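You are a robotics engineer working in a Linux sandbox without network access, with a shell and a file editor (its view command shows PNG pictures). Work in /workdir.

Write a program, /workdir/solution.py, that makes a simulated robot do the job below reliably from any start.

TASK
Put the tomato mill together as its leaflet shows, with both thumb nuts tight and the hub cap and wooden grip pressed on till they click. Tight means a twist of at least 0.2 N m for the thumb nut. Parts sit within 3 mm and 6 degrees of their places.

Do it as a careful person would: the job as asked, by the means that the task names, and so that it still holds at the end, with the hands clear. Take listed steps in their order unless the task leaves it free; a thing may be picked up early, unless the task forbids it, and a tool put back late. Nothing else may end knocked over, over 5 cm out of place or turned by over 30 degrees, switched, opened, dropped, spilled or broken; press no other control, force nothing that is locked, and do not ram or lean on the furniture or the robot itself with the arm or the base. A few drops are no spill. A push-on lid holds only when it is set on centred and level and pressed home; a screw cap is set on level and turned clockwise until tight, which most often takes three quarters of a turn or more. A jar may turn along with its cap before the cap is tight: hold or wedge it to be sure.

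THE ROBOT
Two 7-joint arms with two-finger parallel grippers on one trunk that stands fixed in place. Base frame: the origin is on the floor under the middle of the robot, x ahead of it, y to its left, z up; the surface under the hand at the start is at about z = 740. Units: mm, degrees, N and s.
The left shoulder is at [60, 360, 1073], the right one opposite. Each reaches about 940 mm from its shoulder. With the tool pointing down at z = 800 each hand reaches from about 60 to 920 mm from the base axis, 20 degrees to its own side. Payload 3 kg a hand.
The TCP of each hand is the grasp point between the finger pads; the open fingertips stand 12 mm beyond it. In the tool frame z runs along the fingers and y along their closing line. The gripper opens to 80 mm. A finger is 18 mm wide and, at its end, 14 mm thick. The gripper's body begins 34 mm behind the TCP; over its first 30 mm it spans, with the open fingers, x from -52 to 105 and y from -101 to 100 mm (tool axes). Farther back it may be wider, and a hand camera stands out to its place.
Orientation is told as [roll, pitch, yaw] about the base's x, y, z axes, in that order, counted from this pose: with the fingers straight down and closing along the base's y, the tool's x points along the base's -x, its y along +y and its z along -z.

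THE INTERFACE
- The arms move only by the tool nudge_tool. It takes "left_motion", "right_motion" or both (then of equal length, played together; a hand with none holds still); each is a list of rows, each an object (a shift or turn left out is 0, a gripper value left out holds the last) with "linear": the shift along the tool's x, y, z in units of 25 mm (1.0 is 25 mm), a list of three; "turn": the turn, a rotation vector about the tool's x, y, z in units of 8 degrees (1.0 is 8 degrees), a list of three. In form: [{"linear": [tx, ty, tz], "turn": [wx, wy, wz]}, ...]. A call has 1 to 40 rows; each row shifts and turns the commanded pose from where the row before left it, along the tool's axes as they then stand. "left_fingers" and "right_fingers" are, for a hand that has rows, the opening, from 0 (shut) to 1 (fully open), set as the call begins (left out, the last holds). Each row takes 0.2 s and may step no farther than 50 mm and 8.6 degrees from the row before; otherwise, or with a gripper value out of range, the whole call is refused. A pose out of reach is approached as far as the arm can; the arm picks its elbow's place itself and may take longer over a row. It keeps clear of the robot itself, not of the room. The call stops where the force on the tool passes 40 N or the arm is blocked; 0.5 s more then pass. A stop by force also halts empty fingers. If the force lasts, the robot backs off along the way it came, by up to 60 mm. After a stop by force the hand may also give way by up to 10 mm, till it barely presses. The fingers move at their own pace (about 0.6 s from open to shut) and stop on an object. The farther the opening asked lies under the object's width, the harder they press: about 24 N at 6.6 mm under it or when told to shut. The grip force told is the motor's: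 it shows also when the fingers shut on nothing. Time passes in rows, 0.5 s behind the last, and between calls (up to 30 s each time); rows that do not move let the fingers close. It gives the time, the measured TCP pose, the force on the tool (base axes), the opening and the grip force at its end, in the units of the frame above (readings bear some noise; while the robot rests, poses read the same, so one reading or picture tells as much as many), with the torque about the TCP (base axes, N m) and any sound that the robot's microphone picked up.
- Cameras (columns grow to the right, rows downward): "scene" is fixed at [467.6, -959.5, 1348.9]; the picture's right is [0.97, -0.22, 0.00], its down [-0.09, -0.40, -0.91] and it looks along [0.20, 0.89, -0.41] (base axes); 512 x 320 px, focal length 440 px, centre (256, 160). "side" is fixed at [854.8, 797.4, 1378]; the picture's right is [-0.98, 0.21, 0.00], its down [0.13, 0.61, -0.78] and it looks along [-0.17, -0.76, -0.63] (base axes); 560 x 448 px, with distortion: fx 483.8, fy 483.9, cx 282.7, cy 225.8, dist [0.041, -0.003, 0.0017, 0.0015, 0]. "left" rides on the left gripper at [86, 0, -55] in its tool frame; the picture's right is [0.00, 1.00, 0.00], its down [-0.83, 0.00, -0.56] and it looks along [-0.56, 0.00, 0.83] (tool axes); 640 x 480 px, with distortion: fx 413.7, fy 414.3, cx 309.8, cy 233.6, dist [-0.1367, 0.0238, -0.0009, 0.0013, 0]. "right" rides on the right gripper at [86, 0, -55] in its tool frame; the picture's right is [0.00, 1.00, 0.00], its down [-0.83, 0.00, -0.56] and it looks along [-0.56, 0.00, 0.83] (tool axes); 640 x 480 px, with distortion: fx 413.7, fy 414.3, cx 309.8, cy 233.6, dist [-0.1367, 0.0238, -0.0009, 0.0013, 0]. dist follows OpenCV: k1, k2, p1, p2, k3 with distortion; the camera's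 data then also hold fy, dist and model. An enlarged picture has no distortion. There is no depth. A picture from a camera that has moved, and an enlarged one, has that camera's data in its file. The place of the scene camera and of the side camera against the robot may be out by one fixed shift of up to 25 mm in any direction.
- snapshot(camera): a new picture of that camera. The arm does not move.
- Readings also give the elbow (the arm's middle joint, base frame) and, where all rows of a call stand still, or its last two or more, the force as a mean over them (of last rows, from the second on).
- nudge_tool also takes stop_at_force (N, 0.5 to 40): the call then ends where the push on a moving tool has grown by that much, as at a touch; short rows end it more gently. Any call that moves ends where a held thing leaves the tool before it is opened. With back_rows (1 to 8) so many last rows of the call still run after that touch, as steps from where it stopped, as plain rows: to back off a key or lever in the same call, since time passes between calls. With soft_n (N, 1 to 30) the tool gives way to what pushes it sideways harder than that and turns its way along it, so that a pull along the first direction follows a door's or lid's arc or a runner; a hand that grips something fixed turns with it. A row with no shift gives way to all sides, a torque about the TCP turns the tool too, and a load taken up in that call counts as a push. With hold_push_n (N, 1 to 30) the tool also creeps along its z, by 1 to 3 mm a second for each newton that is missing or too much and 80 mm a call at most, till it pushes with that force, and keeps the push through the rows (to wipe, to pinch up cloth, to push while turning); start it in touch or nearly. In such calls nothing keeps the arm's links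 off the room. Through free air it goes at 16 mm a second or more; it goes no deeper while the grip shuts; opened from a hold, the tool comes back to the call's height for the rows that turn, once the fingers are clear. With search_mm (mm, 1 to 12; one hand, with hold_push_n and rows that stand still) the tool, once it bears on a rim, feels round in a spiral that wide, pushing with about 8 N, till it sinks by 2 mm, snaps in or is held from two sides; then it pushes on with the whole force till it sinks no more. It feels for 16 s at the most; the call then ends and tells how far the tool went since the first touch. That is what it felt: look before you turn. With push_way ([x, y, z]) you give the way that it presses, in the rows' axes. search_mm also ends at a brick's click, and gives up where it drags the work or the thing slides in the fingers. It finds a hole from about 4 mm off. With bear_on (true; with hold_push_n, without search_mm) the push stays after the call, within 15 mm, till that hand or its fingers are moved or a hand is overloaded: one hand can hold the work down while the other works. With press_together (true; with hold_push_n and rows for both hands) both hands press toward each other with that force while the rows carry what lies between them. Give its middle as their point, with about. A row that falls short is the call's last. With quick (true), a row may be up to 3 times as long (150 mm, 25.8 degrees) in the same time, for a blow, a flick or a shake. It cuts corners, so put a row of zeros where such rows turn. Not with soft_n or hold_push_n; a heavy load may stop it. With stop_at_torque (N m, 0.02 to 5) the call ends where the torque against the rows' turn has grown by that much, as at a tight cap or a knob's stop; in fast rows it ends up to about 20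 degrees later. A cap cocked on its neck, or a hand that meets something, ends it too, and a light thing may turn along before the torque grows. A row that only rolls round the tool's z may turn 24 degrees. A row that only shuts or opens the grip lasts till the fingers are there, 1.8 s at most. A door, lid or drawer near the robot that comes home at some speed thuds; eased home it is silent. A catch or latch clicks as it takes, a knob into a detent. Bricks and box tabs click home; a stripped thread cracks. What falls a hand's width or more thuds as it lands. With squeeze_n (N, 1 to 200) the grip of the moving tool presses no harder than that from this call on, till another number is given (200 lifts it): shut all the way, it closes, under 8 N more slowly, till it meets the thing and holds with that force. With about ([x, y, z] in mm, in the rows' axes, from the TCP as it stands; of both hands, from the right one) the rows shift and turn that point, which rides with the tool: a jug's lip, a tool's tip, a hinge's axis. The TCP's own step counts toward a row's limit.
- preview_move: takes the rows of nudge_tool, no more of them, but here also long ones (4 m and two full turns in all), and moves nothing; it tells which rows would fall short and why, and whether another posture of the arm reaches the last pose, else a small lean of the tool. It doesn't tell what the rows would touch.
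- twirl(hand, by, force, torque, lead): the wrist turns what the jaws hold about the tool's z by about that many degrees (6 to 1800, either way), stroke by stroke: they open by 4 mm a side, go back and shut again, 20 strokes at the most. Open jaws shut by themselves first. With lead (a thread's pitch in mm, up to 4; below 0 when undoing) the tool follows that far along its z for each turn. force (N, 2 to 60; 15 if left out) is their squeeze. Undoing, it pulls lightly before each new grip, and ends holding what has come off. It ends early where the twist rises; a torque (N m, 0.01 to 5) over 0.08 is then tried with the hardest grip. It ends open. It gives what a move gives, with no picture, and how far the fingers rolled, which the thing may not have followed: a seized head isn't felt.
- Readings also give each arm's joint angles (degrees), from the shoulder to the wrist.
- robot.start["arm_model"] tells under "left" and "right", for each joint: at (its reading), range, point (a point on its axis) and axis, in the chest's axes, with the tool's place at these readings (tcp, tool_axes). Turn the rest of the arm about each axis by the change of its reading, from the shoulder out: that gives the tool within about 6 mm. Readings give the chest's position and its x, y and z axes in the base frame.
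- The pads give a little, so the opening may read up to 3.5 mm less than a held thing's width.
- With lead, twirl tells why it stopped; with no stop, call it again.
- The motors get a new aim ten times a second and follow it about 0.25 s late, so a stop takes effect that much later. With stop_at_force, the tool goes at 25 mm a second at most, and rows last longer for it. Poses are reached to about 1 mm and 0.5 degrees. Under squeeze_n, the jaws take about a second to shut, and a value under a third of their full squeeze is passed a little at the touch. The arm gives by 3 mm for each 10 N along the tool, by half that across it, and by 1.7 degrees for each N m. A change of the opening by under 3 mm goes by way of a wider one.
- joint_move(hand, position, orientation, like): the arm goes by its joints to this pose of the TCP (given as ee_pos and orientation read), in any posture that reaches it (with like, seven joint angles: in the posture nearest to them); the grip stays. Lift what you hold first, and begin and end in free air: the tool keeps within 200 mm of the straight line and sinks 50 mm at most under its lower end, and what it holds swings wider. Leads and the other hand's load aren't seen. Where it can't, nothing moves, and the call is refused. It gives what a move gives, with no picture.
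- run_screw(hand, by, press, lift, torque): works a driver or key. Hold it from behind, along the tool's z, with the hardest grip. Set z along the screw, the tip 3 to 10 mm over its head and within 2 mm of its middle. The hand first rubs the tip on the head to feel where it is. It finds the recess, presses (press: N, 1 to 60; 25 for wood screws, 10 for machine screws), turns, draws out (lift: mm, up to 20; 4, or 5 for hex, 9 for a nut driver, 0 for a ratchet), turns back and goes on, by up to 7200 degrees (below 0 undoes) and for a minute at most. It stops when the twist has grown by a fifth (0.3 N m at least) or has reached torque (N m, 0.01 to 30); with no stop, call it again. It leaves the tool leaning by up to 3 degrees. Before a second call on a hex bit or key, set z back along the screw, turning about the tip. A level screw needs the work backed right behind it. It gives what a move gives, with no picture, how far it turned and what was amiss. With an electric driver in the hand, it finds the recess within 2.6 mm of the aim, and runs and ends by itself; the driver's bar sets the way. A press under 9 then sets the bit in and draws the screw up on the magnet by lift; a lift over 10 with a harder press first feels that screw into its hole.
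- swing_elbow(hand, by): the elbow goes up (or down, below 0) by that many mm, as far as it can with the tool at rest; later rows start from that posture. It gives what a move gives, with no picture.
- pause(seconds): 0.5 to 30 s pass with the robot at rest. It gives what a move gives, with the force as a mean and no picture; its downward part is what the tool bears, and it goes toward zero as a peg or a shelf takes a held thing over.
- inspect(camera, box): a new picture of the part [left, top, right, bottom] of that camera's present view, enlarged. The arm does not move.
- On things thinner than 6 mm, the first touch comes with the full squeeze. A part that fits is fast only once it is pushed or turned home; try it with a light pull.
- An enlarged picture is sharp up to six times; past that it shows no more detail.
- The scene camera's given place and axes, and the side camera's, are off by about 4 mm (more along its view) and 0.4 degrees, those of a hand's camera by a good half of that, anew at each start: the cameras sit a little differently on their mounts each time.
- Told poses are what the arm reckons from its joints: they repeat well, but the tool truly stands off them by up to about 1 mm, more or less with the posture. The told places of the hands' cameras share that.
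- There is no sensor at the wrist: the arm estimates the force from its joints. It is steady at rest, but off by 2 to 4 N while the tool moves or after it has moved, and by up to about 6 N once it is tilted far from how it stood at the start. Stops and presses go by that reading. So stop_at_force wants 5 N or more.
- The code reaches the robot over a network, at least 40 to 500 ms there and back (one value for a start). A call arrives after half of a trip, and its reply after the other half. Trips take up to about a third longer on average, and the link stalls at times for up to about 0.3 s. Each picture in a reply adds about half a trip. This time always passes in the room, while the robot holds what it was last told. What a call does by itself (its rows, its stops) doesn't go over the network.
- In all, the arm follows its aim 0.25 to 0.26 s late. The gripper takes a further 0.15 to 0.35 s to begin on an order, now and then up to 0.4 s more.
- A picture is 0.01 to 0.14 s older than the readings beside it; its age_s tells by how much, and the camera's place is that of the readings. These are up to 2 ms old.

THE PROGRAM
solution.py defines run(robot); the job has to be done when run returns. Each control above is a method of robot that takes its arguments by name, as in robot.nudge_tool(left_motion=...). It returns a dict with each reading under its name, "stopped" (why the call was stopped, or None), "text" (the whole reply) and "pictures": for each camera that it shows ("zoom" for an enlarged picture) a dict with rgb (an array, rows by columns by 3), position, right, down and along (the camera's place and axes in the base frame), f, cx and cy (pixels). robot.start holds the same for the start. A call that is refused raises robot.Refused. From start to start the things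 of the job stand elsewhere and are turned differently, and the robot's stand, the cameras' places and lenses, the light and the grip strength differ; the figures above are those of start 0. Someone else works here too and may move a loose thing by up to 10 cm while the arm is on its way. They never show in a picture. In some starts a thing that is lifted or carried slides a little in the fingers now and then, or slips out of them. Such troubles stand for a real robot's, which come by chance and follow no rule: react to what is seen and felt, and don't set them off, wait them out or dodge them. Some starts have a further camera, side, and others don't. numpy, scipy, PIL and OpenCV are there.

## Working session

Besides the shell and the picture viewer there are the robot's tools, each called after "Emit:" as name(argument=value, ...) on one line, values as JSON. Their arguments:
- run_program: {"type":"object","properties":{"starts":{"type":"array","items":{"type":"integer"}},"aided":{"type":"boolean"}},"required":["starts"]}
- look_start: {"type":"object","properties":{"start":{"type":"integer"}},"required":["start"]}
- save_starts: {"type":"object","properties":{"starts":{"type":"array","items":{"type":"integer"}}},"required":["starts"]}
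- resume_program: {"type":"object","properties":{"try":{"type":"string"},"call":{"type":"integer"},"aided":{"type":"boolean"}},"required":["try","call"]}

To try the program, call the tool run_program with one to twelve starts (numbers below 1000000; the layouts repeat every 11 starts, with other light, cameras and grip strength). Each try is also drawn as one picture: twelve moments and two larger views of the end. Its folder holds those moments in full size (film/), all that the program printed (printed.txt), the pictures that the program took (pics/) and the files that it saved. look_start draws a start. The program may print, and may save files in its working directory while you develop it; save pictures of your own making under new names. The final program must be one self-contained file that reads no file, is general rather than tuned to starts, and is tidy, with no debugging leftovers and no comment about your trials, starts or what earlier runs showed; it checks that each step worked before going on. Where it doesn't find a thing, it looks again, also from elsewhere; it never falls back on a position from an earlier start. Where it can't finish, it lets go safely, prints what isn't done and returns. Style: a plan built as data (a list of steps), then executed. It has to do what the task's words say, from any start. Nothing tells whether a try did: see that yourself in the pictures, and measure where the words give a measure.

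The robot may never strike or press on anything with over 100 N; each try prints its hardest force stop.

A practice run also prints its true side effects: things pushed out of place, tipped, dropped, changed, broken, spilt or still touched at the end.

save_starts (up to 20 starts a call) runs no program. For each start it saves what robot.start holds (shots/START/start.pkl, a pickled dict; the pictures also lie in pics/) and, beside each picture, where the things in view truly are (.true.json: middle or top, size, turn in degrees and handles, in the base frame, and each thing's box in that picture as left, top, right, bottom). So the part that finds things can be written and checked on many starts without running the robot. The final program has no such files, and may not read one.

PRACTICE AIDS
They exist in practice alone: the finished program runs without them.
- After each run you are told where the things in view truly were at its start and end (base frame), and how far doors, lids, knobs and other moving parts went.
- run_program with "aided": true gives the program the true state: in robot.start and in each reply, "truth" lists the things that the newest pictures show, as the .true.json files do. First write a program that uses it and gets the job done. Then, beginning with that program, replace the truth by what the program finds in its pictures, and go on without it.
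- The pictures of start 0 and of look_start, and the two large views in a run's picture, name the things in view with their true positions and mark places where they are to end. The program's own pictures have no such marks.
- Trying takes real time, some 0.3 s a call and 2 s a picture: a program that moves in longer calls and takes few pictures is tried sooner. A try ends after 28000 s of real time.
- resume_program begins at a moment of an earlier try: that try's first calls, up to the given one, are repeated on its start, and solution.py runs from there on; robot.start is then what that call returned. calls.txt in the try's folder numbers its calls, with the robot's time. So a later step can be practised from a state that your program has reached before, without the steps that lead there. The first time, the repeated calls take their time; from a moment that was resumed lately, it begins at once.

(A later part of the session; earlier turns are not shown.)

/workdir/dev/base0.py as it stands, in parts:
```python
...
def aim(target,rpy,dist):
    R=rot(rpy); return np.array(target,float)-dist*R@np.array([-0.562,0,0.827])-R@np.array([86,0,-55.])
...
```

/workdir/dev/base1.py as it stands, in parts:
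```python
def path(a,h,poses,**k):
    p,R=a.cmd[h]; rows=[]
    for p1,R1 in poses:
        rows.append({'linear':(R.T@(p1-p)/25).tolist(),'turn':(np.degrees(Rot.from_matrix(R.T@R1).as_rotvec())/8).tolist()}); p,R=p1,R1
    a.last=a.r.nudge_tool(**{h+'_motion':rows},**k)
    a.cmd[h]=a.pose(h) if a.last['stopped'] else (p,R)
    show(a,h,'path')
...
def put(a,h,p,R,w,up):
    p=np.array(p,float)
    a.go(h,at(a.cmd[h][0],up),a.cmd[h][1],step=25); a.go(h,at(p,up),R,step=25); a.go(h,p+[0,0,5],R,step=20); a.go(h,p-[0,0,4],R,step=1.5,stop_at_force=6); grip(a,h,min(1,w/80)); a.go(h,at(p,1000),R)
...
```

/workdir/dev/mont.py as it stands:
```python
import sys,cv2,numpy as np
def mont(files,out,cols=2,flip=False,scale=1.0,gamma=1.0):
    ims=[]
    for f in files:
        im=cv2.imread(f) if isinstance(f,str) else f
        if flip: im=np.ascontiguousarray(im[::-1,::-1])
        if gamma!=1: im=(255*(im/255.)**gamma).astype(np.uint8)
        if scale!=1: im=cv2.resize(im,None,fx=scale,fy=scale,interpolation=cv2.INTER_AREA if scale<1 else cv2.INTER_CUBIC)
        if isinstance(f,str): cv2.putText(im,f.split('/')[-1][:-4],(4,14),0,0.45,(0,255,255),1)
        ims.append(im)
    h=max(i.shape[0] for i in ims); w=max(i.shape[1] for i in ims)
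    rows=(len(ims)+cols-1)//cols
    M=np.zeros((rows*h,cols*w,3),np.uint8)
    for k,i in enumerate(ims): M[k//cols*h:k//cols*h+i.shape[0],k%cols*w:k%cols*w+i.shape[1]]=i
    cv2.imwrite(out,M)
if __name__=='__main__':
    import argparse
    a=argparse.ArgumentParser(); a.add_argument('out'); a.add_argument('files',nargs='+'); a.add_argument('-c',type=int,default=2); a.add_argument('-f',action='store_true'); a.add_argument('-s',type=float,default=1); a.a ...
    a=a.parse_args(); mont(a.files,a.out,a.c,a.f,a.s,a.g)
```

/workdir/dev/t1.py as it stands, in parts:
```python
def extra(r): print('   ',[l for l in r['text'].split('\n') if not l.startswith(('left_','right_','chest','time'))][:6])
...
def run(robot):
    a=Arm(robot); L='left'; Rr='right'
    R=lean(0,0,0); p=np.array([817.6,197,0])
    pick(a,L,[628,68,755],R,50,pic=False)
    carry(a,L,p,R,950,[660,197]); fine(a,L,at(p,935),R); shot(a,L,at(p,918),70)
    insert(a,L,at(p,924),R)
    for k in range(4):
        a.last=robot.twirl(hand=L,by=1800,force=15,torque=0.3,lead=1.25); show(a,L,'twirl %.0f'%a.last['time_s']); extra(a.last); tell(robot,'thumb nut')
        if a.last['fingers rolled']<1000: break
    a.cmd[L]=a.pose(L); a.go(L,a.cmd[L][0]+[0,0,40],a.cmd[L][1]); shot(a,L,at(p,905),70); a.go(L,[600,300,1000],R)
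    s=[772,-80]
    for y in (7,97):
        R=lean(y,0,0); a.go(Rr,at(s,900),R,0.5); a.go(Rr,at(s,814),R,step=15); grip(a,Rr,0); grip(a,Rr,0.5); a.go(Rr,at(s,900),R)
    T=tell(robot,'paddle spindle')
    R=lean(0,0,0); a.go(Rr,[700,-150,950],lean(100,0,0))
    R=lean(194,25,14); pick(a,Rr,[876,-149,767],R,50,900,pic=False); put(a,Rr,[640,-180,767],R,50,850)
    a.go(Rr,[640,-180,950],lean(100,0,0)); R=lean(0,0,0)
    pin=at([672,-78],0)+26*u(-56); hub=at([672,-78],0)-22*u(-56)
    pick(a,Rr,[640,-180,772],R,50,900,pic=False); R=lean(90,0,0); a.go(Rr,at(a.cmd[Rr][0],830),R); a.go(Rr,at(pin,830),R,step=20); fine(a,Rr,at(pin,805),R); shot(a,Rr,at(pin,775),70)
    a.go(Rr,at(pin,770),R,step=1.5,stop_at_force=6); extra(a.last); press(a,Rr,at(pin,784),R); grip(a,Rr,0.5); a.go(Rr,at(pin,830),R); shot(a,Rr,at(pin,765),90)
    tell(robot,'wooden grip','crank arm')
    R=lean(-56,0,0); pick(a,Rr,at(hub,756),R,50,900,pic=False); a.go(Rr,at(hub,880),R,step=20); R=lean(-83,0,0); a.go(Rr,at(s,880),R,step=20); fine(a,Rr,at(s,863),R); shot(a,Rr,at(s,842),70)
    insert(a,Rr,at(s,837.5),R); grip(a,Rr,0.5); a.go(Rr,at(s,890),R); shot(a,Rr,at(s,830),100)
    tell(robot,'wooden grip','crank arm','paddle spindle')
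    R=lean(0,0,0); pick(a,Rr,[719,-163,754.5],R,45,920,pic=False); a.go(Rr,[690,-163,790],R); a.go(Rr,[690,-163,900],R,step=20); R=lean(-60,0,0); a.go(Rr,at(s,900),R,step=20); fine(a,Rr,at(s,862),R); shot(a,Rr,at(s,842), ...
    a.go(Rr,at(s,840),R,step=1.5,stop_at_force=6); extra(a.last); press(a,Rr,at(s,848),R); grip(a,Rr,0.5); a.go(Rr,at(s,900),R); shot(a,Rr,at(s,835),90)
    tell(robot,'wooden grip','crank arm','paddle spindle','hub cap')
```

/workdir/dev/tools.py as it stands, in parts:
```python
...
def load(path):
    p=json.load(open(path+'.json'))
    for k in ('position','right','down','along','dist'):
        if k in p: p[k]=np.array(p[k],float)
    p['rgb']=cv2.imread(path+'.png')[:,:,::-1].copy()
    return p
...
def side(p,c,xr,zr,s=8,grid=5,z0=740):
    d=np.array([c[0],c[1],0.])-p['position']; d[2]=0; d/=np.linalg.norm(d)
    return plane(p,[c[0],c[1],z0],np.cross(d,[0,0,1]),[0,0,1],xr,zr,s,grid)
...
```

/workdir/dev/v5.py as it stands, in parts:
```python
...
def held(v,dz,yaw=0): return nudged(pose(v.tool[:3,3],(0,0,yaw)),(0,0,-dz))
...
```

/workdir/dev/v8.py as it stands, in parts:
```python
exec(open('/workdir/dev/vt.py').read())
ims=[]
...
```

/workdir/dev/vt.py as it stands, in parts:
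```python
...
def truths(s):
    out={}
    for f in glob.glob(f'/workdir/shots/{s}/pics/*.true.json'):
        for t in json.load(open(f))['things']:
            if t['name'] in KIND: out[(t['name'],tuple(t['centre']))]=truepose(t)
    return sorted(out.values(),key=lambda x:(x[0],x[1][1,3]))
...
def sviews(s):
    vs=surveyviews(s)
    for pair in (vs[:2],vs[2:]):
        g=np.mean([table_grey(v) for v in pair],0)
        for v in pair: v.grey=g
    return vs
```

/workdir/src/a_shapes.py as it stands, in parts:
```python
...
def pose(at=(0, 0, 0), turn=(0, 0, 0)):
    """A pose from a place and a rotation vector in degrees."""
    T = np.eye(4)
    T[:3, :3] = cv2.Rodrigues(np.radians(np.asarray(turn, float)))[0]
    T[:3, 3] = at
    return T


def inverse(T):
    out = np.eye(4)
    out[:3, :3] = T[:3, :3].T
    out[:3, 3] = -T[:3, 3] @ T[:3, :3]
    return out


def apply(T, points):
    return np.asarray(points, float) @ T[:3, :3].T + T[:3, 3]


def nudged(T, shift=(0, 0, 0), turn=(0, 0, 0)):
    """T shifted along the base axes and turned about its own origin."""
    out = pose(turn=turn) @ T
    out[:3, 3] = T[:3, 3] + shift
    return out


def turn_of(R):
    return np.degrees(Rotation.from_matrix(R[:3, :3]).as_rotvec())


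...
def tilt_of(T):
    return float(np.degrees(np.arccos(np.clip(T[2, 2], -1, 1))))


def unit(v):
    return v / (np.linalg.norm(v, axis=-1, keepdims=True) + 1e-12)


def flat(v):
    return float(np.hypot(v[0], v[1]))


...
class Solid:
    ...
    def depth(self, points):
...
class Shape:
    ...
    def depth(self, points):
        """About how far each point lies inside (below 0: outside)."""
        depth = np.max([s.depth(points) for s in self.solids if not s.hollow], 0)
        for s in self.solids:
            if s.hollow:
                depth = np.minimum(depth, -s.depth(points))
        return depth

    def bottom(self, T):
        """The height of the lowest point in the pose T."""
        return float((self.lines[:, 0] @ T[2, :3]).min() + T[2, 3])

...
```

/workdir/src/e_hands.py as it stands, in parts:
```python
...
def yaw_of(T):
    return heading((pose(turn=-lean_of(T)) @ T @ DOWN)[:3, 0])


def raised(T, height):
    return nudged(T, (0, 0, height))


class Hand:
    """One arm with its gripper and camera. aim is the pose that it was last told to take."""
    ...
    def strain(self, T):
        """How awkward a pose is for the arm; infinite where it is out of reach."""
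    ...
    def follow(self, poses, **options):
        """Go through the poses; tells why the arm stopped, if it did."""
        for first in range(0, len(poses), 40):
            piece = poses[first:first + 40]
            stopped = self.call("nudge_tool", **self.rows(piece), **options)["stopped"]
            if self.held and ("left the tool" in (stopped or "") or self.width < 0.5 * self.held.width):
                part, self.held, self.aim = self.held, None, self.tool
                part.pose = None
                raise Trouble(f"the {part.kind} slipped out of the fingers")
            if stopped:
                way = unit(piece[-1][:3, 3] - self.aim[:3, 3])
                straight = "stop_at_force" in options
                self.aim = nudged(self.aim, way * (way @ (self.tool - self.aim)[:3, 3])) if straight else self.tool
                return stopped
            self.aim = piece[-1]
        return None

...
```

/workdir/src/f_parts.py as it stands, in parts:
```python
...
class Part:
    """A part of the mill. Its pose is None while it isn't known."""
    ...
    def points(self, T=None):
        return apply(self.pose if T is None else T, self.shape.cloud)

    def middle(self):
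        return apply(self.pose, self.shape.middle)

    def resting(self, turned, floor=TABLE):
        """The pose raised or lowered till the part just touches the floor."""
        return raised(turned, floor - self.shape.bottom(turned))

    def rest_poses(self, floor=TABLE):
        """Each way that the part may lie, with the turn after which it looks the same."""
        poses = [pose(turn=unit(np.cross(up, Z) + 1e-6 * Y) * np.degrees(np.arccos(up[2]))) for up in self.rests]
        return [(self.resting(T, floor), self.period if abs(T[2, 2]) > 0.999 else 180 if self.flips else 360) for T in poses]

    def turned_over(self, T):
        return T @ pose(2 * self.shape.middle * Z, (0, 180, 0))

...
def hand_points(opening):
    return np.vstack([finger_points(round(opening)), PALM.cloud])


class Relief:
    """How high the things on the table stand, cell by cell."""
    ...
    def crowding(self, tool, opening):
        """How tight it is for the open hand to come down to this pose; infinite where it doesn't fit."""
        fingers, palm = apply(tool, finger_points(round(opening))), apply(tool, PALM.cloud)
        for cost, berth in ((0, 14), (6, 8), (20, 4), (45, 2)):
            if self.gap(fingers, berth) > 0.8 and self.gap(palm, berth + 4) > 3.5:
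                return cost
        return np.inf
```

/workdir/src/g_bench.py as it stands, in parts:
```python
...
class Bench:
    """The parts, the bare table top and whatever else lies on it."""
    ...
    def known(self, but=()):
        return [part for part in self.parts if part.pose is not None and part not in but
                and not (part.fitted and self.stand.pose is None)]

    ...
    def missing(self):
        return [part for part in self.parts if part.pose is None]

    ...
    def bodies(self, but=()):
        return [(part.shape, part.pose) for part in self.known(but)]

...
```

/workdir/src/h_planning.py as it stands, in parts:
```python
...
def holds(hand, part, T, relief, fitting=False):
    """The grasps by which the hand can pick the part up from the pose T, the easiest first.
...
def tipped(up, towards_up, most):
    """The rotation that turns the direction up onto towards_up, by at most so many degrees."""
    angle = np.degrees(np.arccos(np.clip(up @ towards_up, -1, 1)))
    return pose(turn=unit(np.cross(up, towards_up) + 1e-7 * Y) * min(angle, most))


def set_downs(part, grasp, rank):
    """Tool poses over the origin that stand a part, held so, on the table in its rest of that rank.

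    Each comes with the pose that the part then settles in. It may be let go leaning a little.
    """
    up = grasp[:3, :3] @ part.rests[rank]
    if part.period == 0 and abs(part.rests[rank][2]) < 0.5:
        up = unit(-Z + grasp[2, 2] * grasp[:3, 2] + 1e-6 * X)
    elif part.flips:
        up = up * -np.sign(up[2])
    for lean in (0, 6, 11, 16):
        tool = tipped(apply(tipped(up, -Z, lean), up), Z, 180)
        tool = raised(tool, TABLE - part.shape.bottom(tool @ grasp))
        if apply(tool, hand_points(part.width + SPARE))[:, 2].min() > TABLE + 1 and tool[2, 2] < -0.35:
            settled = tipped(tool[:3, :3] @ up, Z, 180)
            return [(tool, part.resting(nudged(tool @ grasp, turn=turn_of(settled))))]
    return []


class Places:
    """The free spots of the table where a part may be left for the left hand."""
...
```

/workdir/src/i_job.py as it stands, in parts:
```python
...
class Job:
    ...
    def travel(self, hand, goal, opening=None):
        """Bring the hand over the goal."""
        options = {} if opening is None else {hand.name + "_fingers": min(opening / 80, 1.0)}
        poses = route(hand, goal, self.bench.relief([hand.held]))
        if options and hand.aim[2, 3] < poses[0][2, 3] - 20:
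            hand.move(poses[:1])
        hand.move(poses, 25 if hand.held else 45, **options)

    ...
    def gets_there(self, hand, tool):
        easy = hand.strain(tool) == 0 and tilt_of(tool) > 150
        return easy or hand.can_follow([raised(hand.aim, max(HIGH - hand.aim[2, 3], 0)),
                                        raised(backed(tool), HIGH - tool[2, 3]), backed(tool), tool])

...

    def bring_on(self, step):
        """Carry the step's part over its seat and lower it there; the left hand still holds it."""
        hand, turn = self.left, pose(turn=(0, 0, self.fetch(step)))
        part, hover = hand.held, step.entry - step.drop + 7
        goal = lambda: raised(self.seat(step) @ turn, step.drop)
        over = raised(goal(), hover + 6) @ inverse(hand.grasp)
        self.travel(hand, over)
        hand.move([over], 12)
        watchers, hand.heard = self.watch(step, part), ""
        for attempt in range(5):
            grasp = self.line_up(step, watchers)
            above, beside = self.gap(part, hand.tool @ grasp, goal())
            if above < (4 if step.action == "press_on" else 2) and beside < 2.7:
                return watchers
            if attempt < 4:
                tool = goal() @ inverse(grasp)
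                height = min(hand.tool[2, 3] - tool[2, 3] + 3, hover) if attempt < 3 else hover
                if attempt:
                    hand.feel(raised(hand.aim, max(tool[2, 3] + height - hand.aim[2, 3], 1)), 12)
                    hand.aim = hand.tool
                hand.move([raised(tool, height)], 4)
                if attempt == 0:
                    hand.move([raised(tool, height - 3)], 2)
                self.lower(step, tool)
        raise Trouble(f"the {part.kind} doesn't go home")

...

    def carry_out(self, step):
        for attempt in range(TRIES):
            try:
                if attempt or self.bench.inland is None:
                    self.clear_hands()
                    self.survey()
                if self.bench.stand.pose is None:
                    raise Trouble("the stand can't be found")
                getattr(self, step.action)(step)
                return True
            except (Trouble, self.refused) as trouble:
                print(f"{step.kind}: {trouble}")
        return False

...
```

```bash
cd /workdir; python3 - <<'E'
import pickle,json,glob
s=pickle.load(open('shots/0/start.pkl','rb'))
print({k:(v if k not in('pictures','text','arm_model') else '...') for k,v in s.items()})
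print({k:(v if k!='rgb' else v.shape) for k,v in s['pictures']['left'].items()})
print(json.load(open(glob.glob('shots/0/pics/*side.true.json')[0]))['things'][:3])
E
head -5 runs/016_start0/calls.txt; tail -30 runs/016_start0/printed.txt | cut -c1-300; cat runs/008_start0/solution.py | tail -20
```

```text
{'stopped': None, 'text': '...', 'time_s': 0.0, 'left_ee_pos': [571.4, 194.7, 1048.3], 'left_orientation': [0.0, 0.0, 0.0], 'left_force': [0.0, 0.0, 0.0], 'left_torque': [0.0, 0.0, 0.0], 'left_width': 79.9, 'left_gripper_force': 0.1, 'left_joint angles': [12.7, -0.4, 5.2, 122.5, 0.1, 57.9, 17.9], 'left_elbow': [137.0, 335.1, 1390.1], 'right_ee_pos': [555.7, -183.2, 1034.3], 'right_orientation': [0.0, 0.0, 0.0], 'right_force': [0.0, 0.0, 0.0], 'right_torque': [0.0, 0.0, 0.0], 'right_width': 79.9, 'right_gripper_force': 0.1, 'right_joint angles': [13.7, -1.3, 5.9, 125.8, 0.2, 55.5, 19.5], 'right_elbow': [130.9, -334.0, 1391.1], 'chest position': [-0.0, -0.1, 1073.1], 'chest axes': [[1.0, 0.0, 0.0], [0.0, 1.0, 0.0], [0.0, 0.0, 1.0]], 'pictures': '...', 'arm_model': '...'}
{'position': array([ 485.9,  195.4, 1102.6]), 'right': array([-1.3e-03,  1.0e+00,  3.0e-04]), 'down': array([0.8269, 0.0009, 0.5624]), 'along': array([ 0.5624,  0.001 , -0.8269]), 'f': 413.7, 'cx': 309.8, 'cy': 233.6, 'fy': 414.3, 'dist': array([-0.1367,  0.0238, -0.0009,  0.0013,  0.    ]), 'model': 'radial', 'age_s': 0.019, 'rgb': (480, 640, 3)}
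[{'name': 'mill stand', 'centre': [819.0, 119.0, 828.0], 'size': [190.0, 115.0, 176.0], 'yaw': -89.0, 'tilt': 0, 'foot_top_z': [740.0, 916.0], 'box': [192, 157, 268, 298]}, {'name': 'catch cup', 'centre': [705.0, 332.0, 766.0], 'size': [82.0, 82.0, 52.0], 'yaw': -82.0, 'tilt': 0, 'foot_top_z': [740.0, 792.0], 'box': [292, 297, 346, 359]}, {'name': 'mill bowl', 'centre': [860.0, 332.0, 765.0], 'size': [182.0, 126.0, 50.0], 'yaw': -90.0, 'tilt': 0, 'foot_top_z': [740.0, 790.0], 'box': [173, 289, 260, 393]}]
1 1.3 s nudge_tool
2 3.5 s nudge_tool
3 5.9 s nudge_tool
4 7.9 s nudge_tool
5 9.5 s nudge_tool
fine [772. -80. 863.] [771.3, -79.9, 863.4] [-0.1, 0.0, -82.7] [-0.8, -2.5, -2.0] [0.36, -0.08, 0.03] 24.5  []
STOP [771.8, -79.5, 858.0] [-0.1, 0.0, -82.7] [-0.2, -2.2, -1.0] [0.21, -0.13, -0.01] 24.5 stopped in row 6 (right hand): the force on the tool changed by as much as was asked; the  []
path [771.7, -79.7, 855.5] [-0.1, 0.0, -82.7] [-1.9, -2.4, -2.7] [0.23, -0.37, 0.01] 24.5  []
STOP [771.5, -79.0, 848.6] [-0.1, -0.1, -82.8] [0.0, -1.7, 0.7] [0.04, -0.1, 0.07] 24.5 stopped in row 7 (right hand): the force on the tool changed by as much as was asked; the  []
path [771.2, -79.2, 847.8] [0.0, -0.1, -82.7] [-1.4, -2.5, 2.8] [0.24, -0.16, -0.09] 24.5  []
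STOP [771.1, -79.1, 846.4] [-0.1, 0.0, -82.7] [-1.1, -1.7, -1.9] [0.17, -0.16, -0.07] 24.5 stopped in row 4 (right hand): the force on the tool changed by as much as was asked; the  []
path [770.9, -80.0, 844.1] [-0.1, -0.2, -82.8] [-0.7, -1.3, -1.4] [-0.04, -0.2, 0.01] 24.5  []
STOP [770.8, -78.7, 843.5] [-0.1, -0.1, -82.7] [-1.4, -2.4, -1.2] [0.19, -0.04, -0.09] 24.5 stopped in row 4 (right hand): the force on the tool changed by as much as was asked; the  []
path [771.5, -80.2, 842.0] [0.0, -0.1, -82.7] [1.5, -2.3, 2.4] [0.15, 0.1, 0.09] 24.3  []
grip [771.3, -80.0, 840.6] [0.0, -0.1, -82.7] [-0.9, -1.7, -1.2] [0.26, -0.09, -0.11] 40.3  []
  TRUE [('wooden grip', [783.0, -130.0, 847.0], -21.0, 11, [826.0, 868.0])]
  TRUE [('crank arm', [777.0, -103.0, 836.0], -77.0, 11, [815.0, 856.0])]
  TRUE [('paddle spindle', [769.0, -76.0, 791.0], -77.0, 0, [740.0, 843.0])]
grip [718.3, -162.3, 755.4] [0.2, 0.0, 0.1] [-0.2, -3.1, 1.6] [0.33, 0.0, 0.13] 19.8  []
fine [772. -80. 862.] [771.7, -78.7, 862.0] [0.0, 0.0, -59.6] [0.1, -2.2, -1.9] [0.19, 0.03, 0.18] 19.8  []
STOP [772.1, -78.4, 851.0] [0.0, 0.0, -59.6] [-2.1, -2.0, 0.1] [0.07, -0.35, 0.02] 19.8 stopped in row 12 (right hand): the force on the tool changed by as much as was asked; the []
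    ["right joints allow a turn about the tool's z of: [40.0, -310.0]", "stopped in row 12 (right hand): the force on the tool changed by as much as was asked; the commanded pose now lies on the row's line, as far along as the tool got"]
STOP [772.1, -78.5, 849.8] [0.0, 0.0, -59.6] [0.1, -1.9, -1.5] [0.01, -0.07, -0.01] 20.0 stopped in row 6 (right hand): the force on the tool changed by as much as was asked; the  [('heard', 'snap')]
press 10 [772.1, -78.5, 849.8] [0.0, 0.0, -59.6] [0.1, -1.9, -1.5] [0.01, -0.07, -0.01] 20.0 stopped in row 6 (right hand): the force on the tool changed by as much as was asked; the  [('heard', 'snap')]
    ["right joints allow a turn about the tool's z of: [40.0, -310.0]", 'heard: snap', "stopped in row 6 (right hand): the force on the tool changed by as much as was asked; the commanded pose now lies on the row's line, as far along as the tool got"]
STOP [772.5, -78.3, 849.5] [0.1, 0.0, -59.6] [0.5, -2.1, 1.7] [0.34, -0.06, 0.04] 20.0 stopped in row 10 (right hand): the force on the tool changed by as much as was asked; the []
press 20 [772.5, -78.3, 849.5] [0.1, 0.0, -59.6] [0.5, -2.1, 1.7] [0.34, -0.06, 0.04] 20.0 stopped in row 10 (right hand): the force on the tool changed by as much as was asked; the []
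    ["right joints allow a turn about the tool's z of: [40.0, -310.0]", "stopped in row 10 (right hand): the force on the tool changed by as much as was asked; the commanded pose now lies on the row's line, as far along as the tool got"]
press 30 [772.7, -78.4, 849.5] [0.3, -0.1, -59.6] [-5.8, -3.1, 21.1] [-0.08, -0.02, 0.09] 20.0  []
    ["right joints allow a turn about the tool's z of: [40.0, -310.0]"]
grip [773.4, -78.8, 849.6] [0.4, -0.2, -59.6] [-0.2, -2.9, -0.7] [0.23, -0.12, 0.17] 40.0  []
  TRUE [('wooden grip', [785.0, -126.0, 851.0], -22.0, 2, [832.0, 869.0])]
  TRUE [('crank arm', [780.0, -101.0, 835.0], -78.0, 2, [820.0, 851.0])]
  TRUE [('paddle spindle', [772.0, -75.0, 791.0], -78.0, 0, [740.0, 843.0])]
  TRUE [('hub cap', [775.0, -78.0, 842.0], 176.0, 0, [834.0, 849.0])]
    out=[t for t in T if t['name']==name]
    print('TRUTH',[(t['name'],t['centre'],t['yaw'],t['tilt'],t['foot_top_z']) for t in out]); return out
def run(robot):
    a=Arm(robot)
    R=rot([0,8,0])
    for yl,yr in ((300,-20),(130,-190)):
        rl=a.rows('left',[640,yl,1040],R); rr=a.rows('right',[640,yr,1040],R)
        n=max(len(rl),len(rr)); rl+=[{}]*(n-len(rl)); rr+=[{}]*(n-len(rr))
        r=robot.nudge_tool(left_motion=rl,right_motion=rr)
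        a.cmd={'left':(np.array([640.,yl,1040]),R),'right':(np.array([640.,yr,1040]),R)}
        print(r['left_ee_pos'],r['left_orientation'],r['right_ee_pos'],r['right_orientation'],r['stopped'])
        robot.snapshot(camera='left'); robot.snapshot(camera='right')
    if abs(robot.start['left_ee_pos'][0]-571.4)<0.2:
        a.go('right',[500,-250,830],[0,40,0])
        for w in (1,0.5,0.1):
            a.go('right',[500,-250,830],[0,40,0],w); a.go('right',[500,-250,830],[0,40,0],w)
            robot.snapshot(camera='right')
            for s in (-1,1):
                u0=310+s*(w*40+8)*4.2
                robot.inspect(camera='right',box=[int(u0-106),320,int(u0+106),479])
```

```bash
cd /workdir; cat > dev/mock.py <<'E'
# kinematic mock: vision replaced by truth; checks planner + job logic, counts time, flags collisions
exec(open('/workdir/dev/vt.py').read())
import traceback
S=int(sys.argv[1]); OPT=sys.argv[2:]
rng=np.random.default_rng(S)
start=pickle.load(open(f'/workdir/shots/{S}/start.pkl','rb'))
WORLD=[[k,T.copy(),False] for k,T in truths(S)]
cache=f'/workdir/dev/cache_{S}.pkl'
if not os.path.exists(cache):
    vs=sviews(S); b=Bench(); b.search(vs); b.read_table(vs); pickle.dump((b.inland,b.clutter),open(cache,'wb'))
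INLAND,CLUTTER=pickle.load(open(cache,'rb'))
class Refused(Exception): pass
class Robot:
    Refused=Refused
    def __init__(s):
        s.start=start; s.t=0; s.calls=0; s.pics=0; s.T={}; s.w={}; s.held={}; s.heard=''
        for h in ('left','right'):
            s.T[h]=Hand(s,h,start).tool; s.w[h]=79.9; s.held[h]=None
    def reply(s,**k):
        s.calls+=1; s.t+=0.8
        r={'stopped':None,'text':'','time_s':s.t}
        for h in s.T:
            r[h+'_ee_pos']=np.round(s.T[h][:3,3],1).tolist(); r[h+'_orientation']=np.round(Rotation.from_matrix((s.T[h]@inverse(DOWN))[:3,:3]).as_euler('xyz',degrees=True),1).tolist(); r[h+'_width']=s.w[h]; r[h+'_force']=[0,0,0]; r[h+'_torque']=[0,0,0]
        r.update(k); return r
    def walk(s,h,rows):
        T=s.T[h]
        for r in rows:
            T=T@pose(25*np.array(r.get('linear',(0,0,0))),8*np.array(r.get('turn',(0,0,0)))); yield T
    def support(s,w):
        k,T,_=w; st=next(x for x in WORLD if x[0]=='stand')[1]
        for step in PLAN[1:]:
            if step.kind==k:
                g=next(x for x in WORLD if x[0]==step.guide)
                seat=g[1]@pose(step.at); base=T if T[2,2]>0 else Part(k).turned_over(T)
                if (g[2] or step.guide=='stand') and flat((seat-base)[:3,3])<4: return seat[2,3]+(7 if k=='nut' else 0),True
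        return TABLE,False
    def preview_move(s,**k):
        h=[x for x in k if x.endswith('_motion')][0][:-7]; H=Hand(s,h,start)
        return s.reply(text='would fall short' if any(np.isinf(H.strain(T)) for T in s.walk(h,k[h+'_motion'])) else 'ok')
    def nudge_tool(s,**k):
        stopped=None; extra={}; n=0
        for h in ('left','right'):
            rows=k.get(h+'_motion')
            if rows is None: continue
            assert 1<=len(rows)<=40
            for r in rows:
                if np.linalg.norm(r['linear'])*25>50 or np.linalg.norm(r['turn'])*8>8.6: raise Refused('row too long %s'%r)
            if h+'_fingers' in k:
                want=80*k[h+'_fingers']; assert 0<=want<=80
                if s.held[h] and want>s.w[h]:
                    w=s.held[h][0]; s.held[h]=None; z,seat=s.support(w); P=Part(w[0])
                    if not seat:
                        up=max(P.rests+[-Z]*P.flips,key=lambda u:(w[1][:3,:3]@u)[2]) if not(P.period==0 and abs(w[1][2,2])<.5) else None
                        if up is not None: w[1]=nudged(w[1],turn=turn_of(tipped(w[1][:3,:3]@up,Z,180)))
                    drop=P.shape.bottom(w[1])-z
                    if drop>2 and w[0]!='spring': print('   !! dropped',w[0],round(drop,1))
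                    w[1]=P.resting(w[1],z); w[2]=seat
                if want==0 and not s.held[h]:
                    best=min(WORLD,key=lambda w:np.linalg.norm(apply(w[1],SHAPES[w[0]].cloud)-s.T[h][:3,3],axis=1).min()+(8 if w[0]=='stand' else 0)-(4 if SHAPES[w[0]].radius<30 else 0))
                    s.held[h]=(best,inverse(s.T[h])@best[1]); s.w[h]=Part(best[0]).width or 4.3
                elif not s.held[h]: s.w[h]=want
            H=Hand(s,h,start); prev=s.T[h]; m=0
            for i,T in enumerate(s.walk(h,rows)):
                m+=max(0.2,np.linalg.norm((T-prev)[:3,3])/25 if 'stop_at_force' in k else 0); prev=T
                if s.held[h]:
                    w,g=s.held[h]; z,seat=s.support([w[0],T@g,0]); low=SHAPES[w[0]].bottom(T@g)
                    if low<z-(1.0 if 'stop_at_force' in k else 0.8) and w[0]!='stand':
                        if 'stop_at_force' in k:
                            T=raised(T,z-low); stopped='touch'
                            if w[0] in('cap','grip') and seat: extra['heard']='snap'
                        else: print('   !! rams',w[0],round(z-low,1))
                    w[1]=T@g
                    if 'slip' in OPT and w[0]!='stand' and not seat and 'stop_at_force' not in k and len(rows)>4 and rng.random()<0.008:
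                        P=Part(w[0]); R,_=P.rest_poses()[rng.integers(len(P.rests))]
                        for tr in range(200):
                            U=pose((*(w[1][:2,3]+rng.normal(0,20+tr/3,2)),0),(0,0,rng.uniform(0,360)))@R
                            if Relief(np.vstack([apply(x[1],SHAPES[x[0]].cloud) for x in WORLD if x is not w])).gap(P.points(U)*(1,1,0)+TABLE*Z,4)>-1: break
                        w[1]=U; s.held[h]=None; s.w[h]=0; stopped='the held thing left the tool'; print('   ** slip',w[0],U[:3,3].round(),U[2,2].round())
                elif 'stop_at_force' in k and T[2,3]<770.2 and flat((T-next(x for x in WORLD if x[0]=='stand')[1])[:3,3])<50:
                    T=raised(T,770.2-T[2,3]); stopped='touch'
                s.T[h]=T
                if np.isinf(H.strain(T)): print('   !! strain',h,T[:3,3].round(),round(yaw_of(T)),round(180-tilt_of(T)))
                s.collide(h)
                if stopped: break
            n=max(n,m)
        s.t+=n
        return s.reply(stopped=stopped,**extra)
    def collide(s,h):
        pts=apply(s.T[h],hand_points(s.w[h])); held=s.held[h][0] if s.held[h] else None
        o='left' if h=='right' else 'right'
        if np.linalg.norm((s.T[h]-s.T[o])[:3,3])<500 and cKDTree(apply(s.T[o],hand_points(s.w[o]))).query(pts[::3],distance_upper_bound=30)[0].min()<25: print('   !! hands close',h)
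        if pts[:,2].min()<TABLE: print('   !! hand in table',h)
        pts=pts[pts[:,2]<TABLE+200]
        for w in WORLD:
            if w is held or not len(pts): continue
            d=SHAPES[w[0]].depth(apply(inverse(w[1]),pts)).max()
            if d>0.7: print('   !! hand',h,'hits',w[0],round(d,1),s.T[h][:3,3].round())
            if held and flat((w[1]-held[1])[:3,3])<200:
                d=SHAPES[w[0]].depth(apply(inverse(w[1])@held[1],SHAPES[held[0]].cloud)).max()
                if d>1.5 and not w[2]&(held[0]=='stand'): print('   !! held',held[0],'hits',w[0],round(d,1),s.T[h][:3,3].round())
    def pic(s,name,camera):
        s.pics+=1; return s.reply(pictures={name:dict(start['pictures'][camera])})
    def snapshot(s,camera): return s.pic(camera,camera)
    def inspect(s,camera,box):
        assert 0<=box[0]<box[2]<=640 and 0<=box[1]<box[3]<=480,box
        return s.pic('zoom',camera)
    def pause(s,seconds): s.t+=seconds; return s.reply()
    def twirl(s,hand,by,force,torque,lead=0):
        w=min([x for x in WORLD if x[0]=='nut'],key=lambda x:flat((x[1]-s.T[hand])[:3,3])); d=min(by/360*1.25,w[1][2,3]-902); w[1]=raised(w[1],-d); s.T[hand]=raised(s.T[hand],-d); s.t+=60*d/6; s.w[hand]=41
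        return s.reply(stopped='tight: the twist reached' if d<by/360*1.25-.01 else None,**{'fingers rolled':d/1.25*360,'strokes':3})
def fit(bodies,views,spread,others=(),spans=(5,2,1),axes=None,near=None):
    shape,T=bodies[0]; k=next(k for k in SHAPES if SHAPES[k] is shape); P=Part(k); best=(1e9,None)
    for w in WORLD:
        if w[0]==k:
            for U in [w[1]]+[P.turned_over(w[1])]*P.flips:
                if P.period: U=min([U@pose(turn=(0,0,a)) for a in range(0,360,P.period)],key=lambda V:np.linalg.norm((V-T)[:3,:3]))
                else: U=nudged(T,(U-T)[:3,3],turn_of(tipped(T[:3,2],U[:3,2],180)))
                e=np.abs(P.points(U)-P.points(T)).max()
                if e<best[0]: best=e,U
    if best[0]>3+spans[0]*1.5: return Fit(T,0.1,0.1,0.8)
    return Fit(nudged(best[1],rng.normal(0,.1,3)),0.8-0.01*best[0],0.8,0.8)
def search(b,views):
    for part in b.missing():
        for w in WORLD:
            if w[0]==part.kind and not any(q.kind==w[0] and flat(q.middle()-apply(w[1],q.shape.middle))<8 for q in b.known()):
                if w[1][2,2]<-.99 and part.flips: w[1]=part.turned_over(w[1])
                b.put(part,w[1].copy()); break
Bench.search=search
def read_table(b,views): b.inland,b.clutter=INLAND,CLUTTER
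Bench.read_table=read_table
def find_mount(views): return CAMERA,1
robot=Robot()
def trace(name):
    f=getattr(Job,name)
    def g(self,*a,**k):
        t,c=robot.t,time.process_time()
        try: return f(self,*a,**k)
        finally:
            d=[x.kind if hasattr(x,'kind') else x.name for x in a if hasattr(x,'kind') or hasattr(x,'name')]
            hand=a[0] if a and isinstance(a[0],Hand) else self.left
            print('%6.0f %-10s %s  %.0fs cpu %.1f  tool %s yaw %.0f lean %.0f'%(t,name,d,robot.t-t,time.process_time()-c,hand.aim[:3,3].round(),hand.yaw(hand.aim),180-tilt_of(hand.aim)))
    setattr(Job,name,g)
for n in (['pick','set_down','drag','bring_on','carry_out','survey'] if 'v' in OPT else []): trace(n)
run(robot)
print('START',S,'time %.0f calls %d pics %d cpu %.0f'%(robot.t,robot.calls,robot.pics,time.process_time()),'fitted',sum(w[2] for w in WORLD))
E
export OMP_NUM_THREADS=1 OPENBLAS_NUM_THREADS=1; timeout 550 python3 dev/mock.py 0 v 2>&1 | uniq | head -120
```

```text
     0 survey     []  16s cpu 0.1  tool [ 490.  340. 1043.] yaw 0 lean 0
    17 pick       ['left', 'bridge']  17s cpu 0.2  tool [700. 154. 768.] yaw -98 lean 0
    33 set_down   ['left']  9s cpu 0.2  tool [681. 161. 799.] yaw -98 lean 0
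    42 drag       []  25s cpu 0.4  tool [731. 147. 955.] yaw 72 lean 0
     0 carry_out  ['stand']  67s cpu 1.6  tool [731. 147. 955.] yaw 72 lean 0
    67 pick       ['left', 'cup']  16s cpu 0.2  tool [666. 326. 804.] yaw -82 lean 0
    67 bring_on   ['cup']  33s cpu 0.9  tool [735. 132. 808.] yaw -89 lean 0
    67 carry_out  ['cup']  38s cpu 0.9  tool [735. 132. 853.] yaw -89 lean 0
   104 pick       ['left', 'bowl']  18s cpu 0.2  tool [802. 317. 800.] yaw -75 lean 24
   !! held bowl hits stand 3.2 [717. 117. 863.]
   104 bring_on   ['bowl']  42s cpu 0.7  tool [717. 117. 864.] yaw -74 lean 24
   104 carry_out  ['bowl']  46s cpu 0.8  tool [710. 115. 907.] yaw -74 lean 24
   151 pick       ['right', 'spindle']  18s cpu 0.2  tool [771. -80. 828.] yaw 82 lean 0
   168 set_down   ['right']  10s cpu 0.5  tool [651.   1. 859.] yaw 82 lean 0
   178 pick       ['right', 'grip']  16s cpu 0.2  tool [ 873. -149.  787.] yaw 179 lean 26
   !! hands close right
   194 set_down   ['right']  14s cpu 0.6  tool [613. 241. 817.] yaw 179 lean 26
   151 bring_on   ['sieve']  61s cpu 6.6  tool [ 490.  340. 1043.] yaw 0 lean 0
sieve: neither hand can get at the sieve
   !! hands close right
   211 survey     []  22s cpu 0.2  tool [ 490.  340. 1043.] yaw -0 lean 0
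   233 bring_on   ['sieve']  3s cpu 2.1  tool [ 490.  340. 1043.] yaw -0 lean 0
sieve: neither hand can get at the sieve
   237 survey     []  16s cpu 0.1  tool [ 490.  340. 1043.] yaw 0 lean 0
   253 bring_on   ['sieve']  3s cpu 2.1  tool [ 490.  340. 1043.] yaw 0 lean 0
sieve: neither hand can get at the sieve
   256 survey     []  16s cpu 0.1  tool [ 490.  340. 1043.] yaw 0 lean 0
   273 bring_on   ['sieve']  3s cpu 2.2  tool [ 490.  340. 1043.] yaw 0 lean 0
sieve: neither hand can get at the sieve
   276 survey     []  16s cpu 0.1  tool [ 490.  340. 1043.] yaw 0 lean 0
   292 bring_on   ['sieve']  3s cpu 2.2  tool [ 490.  340. 1043.] yaw 0 lean 0
sieve: neither hand can get at the sieve
   295 survey     []  16s cpu 0.1  tool [ 490.  340. 1043.] yaw 0 lean 0
   312 bring_on   ['sieve']  3s cpu 2.1  tool [ 490.  340. 1043.] yaw 0 lean 0
sieve: neither hand can get at the sieve
   151 carry_out  ['sieve']  164s cpu 18.0  tool [ 490.  340. 1043.] yaw 0 lean 0
Not done: sieve, spindle, sleeve, sleeve, spring, bridge, nut, nut, crank, cap, grip
START 0 time 317 calls 206 pics 54 cpu 35 fitted 2
```

```bash
cd /workdir; cat > dev/p1.py <<'E'
exec(open('/workdir/dev/vt.py').read())
for S in range(11):
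    start=pickle.load(open(f'/workdir/shots/{S}/start.pkl','rb'))
    class R: pass
    r=R(); r.start=start
    H=[Hand(r,h,start) for h in ('left','right')]
    TT=truths(S); print(S,' '.join('%s(%d,%d)'%(k,T[0,3],T[1,3]) for k,T in TT))
    T=[T for k,T in TT if k=='sieve'][0]; P=Part('sieve')
    out=[]
    for g in P.grasps:
        tool=T@g.pose; hand=H[1]
        wrist = tool[:3, 3] - 210 * tool[:3, 2] - hand.shoulder
        st = np.linalg.norm(wrist - 88 * unit(wrist - (wrist @ tool[:3, 2]) * tool[:3, 2]))
        if st<722: out.append((round(st),round(180-tilt_of(tool)),round(hand.yaw(tool)),hand.strain(tool)<np.inf,Relief(np.zeros((1,3))).crowding(tool,25),bool(set_downs(P,inverse(g.pose),0))))
    if S<3: print('   ',sorted(out)[:14])
print(H[1].rolls,H[1].shoulder)
E
python3 dev/p1.py
```

```text
0 bowl(860,332) bridge(700,154) cap(719,-163) crank(659,-59) cup(705,332) grip(876,-149) nut(709,14) nut(628,68) sieve(878,-37) sleeve(580,129) sleeve(604,188) spindle(771,-79) spring(789,-148) stand(819,119)
    [(700, 45, 20, np.True_, inf, True), (700, 45, 200, np.True_, 0, True), (701, 45, 35, np.True_, inf, True), (701, 45, 215, np.True_, 0, True), (702, 45, 5, np.True_, inf, True), (702, 45, 185, np.True_, 0, True), (704, 45, 20, np.True_, inf, True), (704, 45, 200, np.True_, 0, True), (705, 38, 20, np.True_, inf, True), (705, 38, 200, np.True_, 0, True), (705, 45, 35, np.True_, inf, True), (705, 45, 215, np.True_, 0, True), (706, 38, 35, np.True_, inf, True), (706, 38, 215, np.True_, 0, True)]
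1 bowl(839,340) bridge(709,152) cap(600,-73) crank(685,-44) cup(683,332) grip(881,-151) nut(693,15) nut(637,75) sieve(891,-71) sleeve(666,122) sleeve(656,250) spindle(767,-64) spring(795,-175) stand(819,120)
    [(700, 45, 15, np.True_, inf, True), (700, 45, 195, np.True_, 0, True), (701, 45, 30, np.True_, inf, True), (701, 45, 210, np.True_, 0, True), (703, 45, 0, np.True_, inf, True), (703, 45, 180, np.True_, 0, True), (705, 38, 15, np.True_, inf, True), (705, 38, 195, np.True_, 0, True), (705, 45, 15, np.True_, inf, True), (705, 45, 30, np.True_, inf, True), (705, 45, 45, np.True_, inf, True), (705, 45, 195, np.True_, 0, True), (705, 45, 210, np.True_, 0, True), (705, 45, 225, False, 0, True)]
2 bowl(848,329) bridge(684,114) cap(686,-118) crank(702,-24) cup(707,293) grip(872,-173) nut(599,16) nut(627,81) sieve(890,-61) sleeve(638,131) sleeve(582,158) spindle(781,-60) spring(813,-141) stand(812,108)
    [(703, 45, 10, np.True_, inf, True), (703, 45, 25, np.True_, inf, True), (703, 45, 190, np.True_, 0, True), (703, 45, 205, np.True_, 0, True), (705, 45, 40, np.True_, inf, True), (705, 45, 220, False, 0, True), (707, 38, 25, np.True_, inf, True), (707, 38, 205, np.True_, 0, True), (707, 45, -5, np.True_, inf, True), (707, 45, 10, np.True_, inf, True), (707, 45, 25, np.True_, inf, True), (707, 45, 175, np.True_, 0, True), (707, 45, 190, np.True_, 0, True), (707, 45, 205, np.True_, 0, True)]
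3 bowl(885,350) bridge(704,102) cap(740,-164) crank(650,-61) cup(660,292) grip(894,-177) nut(653,33) nut(648,94) sieve(876,-67) sleeve(662,179) sleeve(760,253) spindle(765,-92) spring(744,-20) stand(802,122)
4 bowl(871,346) bridge(694,91) cap(657,-160) crank(661,-57) cup(671,270) grip(880,-153) nut(632,-13) nut(606,67) sieve(867,-64) sleeve(571,131) sleeve(629,166) spindle(765,-88) spring(811,-169) stand(814,118)
5 bowl(877,344) bridge(698,87) cap(608,-132) crank(598,-9) cup(693,340) grip(786,-136) nut(628,71) nut(593,132) sieve(893,-89) sleeve(686,207) sleeve(625,214) spindle(778,-70) spring(689,-164) stand(801,99)
6 bowl(843,345) bridge(701,97) cap(707,-181) crank(652,-60) cup(668,322) grip(869,-162) nut(603,26) nut(595,99) sieve(872,-63) sleeve(619,172) sleeve(631,227) spindle(770,-58) spring(801,-148) stand(824,111)
7 bowl(846,342) bridge(693,101) cap(634,-83) crank(686,-20) cup(662,305) grip(851,-160) nut(616,7) nut(622,63) sieve(884,-65) sleeve(617,140) sleeve(621,206) spindle(765,-85) spring(783,-172) stand(826,114)
8 bowl(847,330) bridge(694,130) cap(753,-171) crank(622,-28) cup(710,285) grip(859,-165) nut(677,-33) nut(600,77) sieve(886,-63) sleeve(621,212) sleeve(627,251) spindle(787,-77) spring(690,-152) stand(820,111)
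9 bowl(887,345) bridge(696,86) cap(718,-175) crank(667,-62) cup(726,316) grip(884,-166) nut(583,64) nut(637,71) sieve(877,-62) sleeve(603,178) sleeve(661,218) spindle(758,-64) spring(790,-170) stand(805,110)
10 bowl(854,343) bridge(717,94) cap(617,-33) crank(649,-81) cup(682,345) grip(821,-158) nut(600,40) nut(591,104) sieve(875,-70) sleeve(641,94) sleeve(704,224) spindle(774,-84) spring(901,-179) stand(819,110)
[-119.  209.] [  60.1 -359.9 1072.9]
```

```bash
cd /workdir; cat > /tmp/dbg.py <<'E'
_ps=Job.plan_shift
def ps(self,part,reserved):
    r=_ps(self,part,reserved)
    if r is None:
        places, relief = Places(self.bench, part, self.left, reserved), self.bench.relief([part])
        choices = [(cost, hand, grasp, T) for hand in self.hands for cost, grasp, T in holds(hand, part, part.pose, relief)]
        print('none',part.kind,len(choices),[(round(c),h.name,self.gets_there(h,T@g.pose),places.best(h,T@g.pose,inverse(g.pose),0)[0]) for c,h,g,T in choices[:5]])
        h=relief.heights[0]-740
        im=np.dstack([np.clip(self.bench.inland*6,0,120),np.clip(places.room*4,0,255),np.clip(h*8,0,255)]).astype(np.uint8)[::-1,::-1].copy(); cv2.imwrite('v/d.png',cv2.resize(im,None,fx=2,fy=2))
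    return r
Job.plan_shift=ps
E
sed -i 's|^run(robot)|if "d" in OPT: exec(open("/tmp/dbg.py").read())\nrun(robot)|' dev/mock.py; export OMP_NUM_THREADS=1 OPENBLAS_NUM_THREADS=1; timeout 550 python3 dev/mock.py 0 v d 2>&1 | uniq | grep none | head -4
```

```text
none sieve 0 []
none sieve 4 [(57, 'right', True, inf), (59, 'right', True, inf), (64, 'right', True, inf), (66, 'right', True, inf)]
none sieve 4 [(62, 'right', True, inf), (65, 'right', True, inf), (70, 'right', True, inf), (72, 'right', True, inf)]
none sieve 4 [(62, 'right', True, inf), (65, 'right', True, inf), (70, 'right', True, inf), (72, 'right', True, inf)]
```

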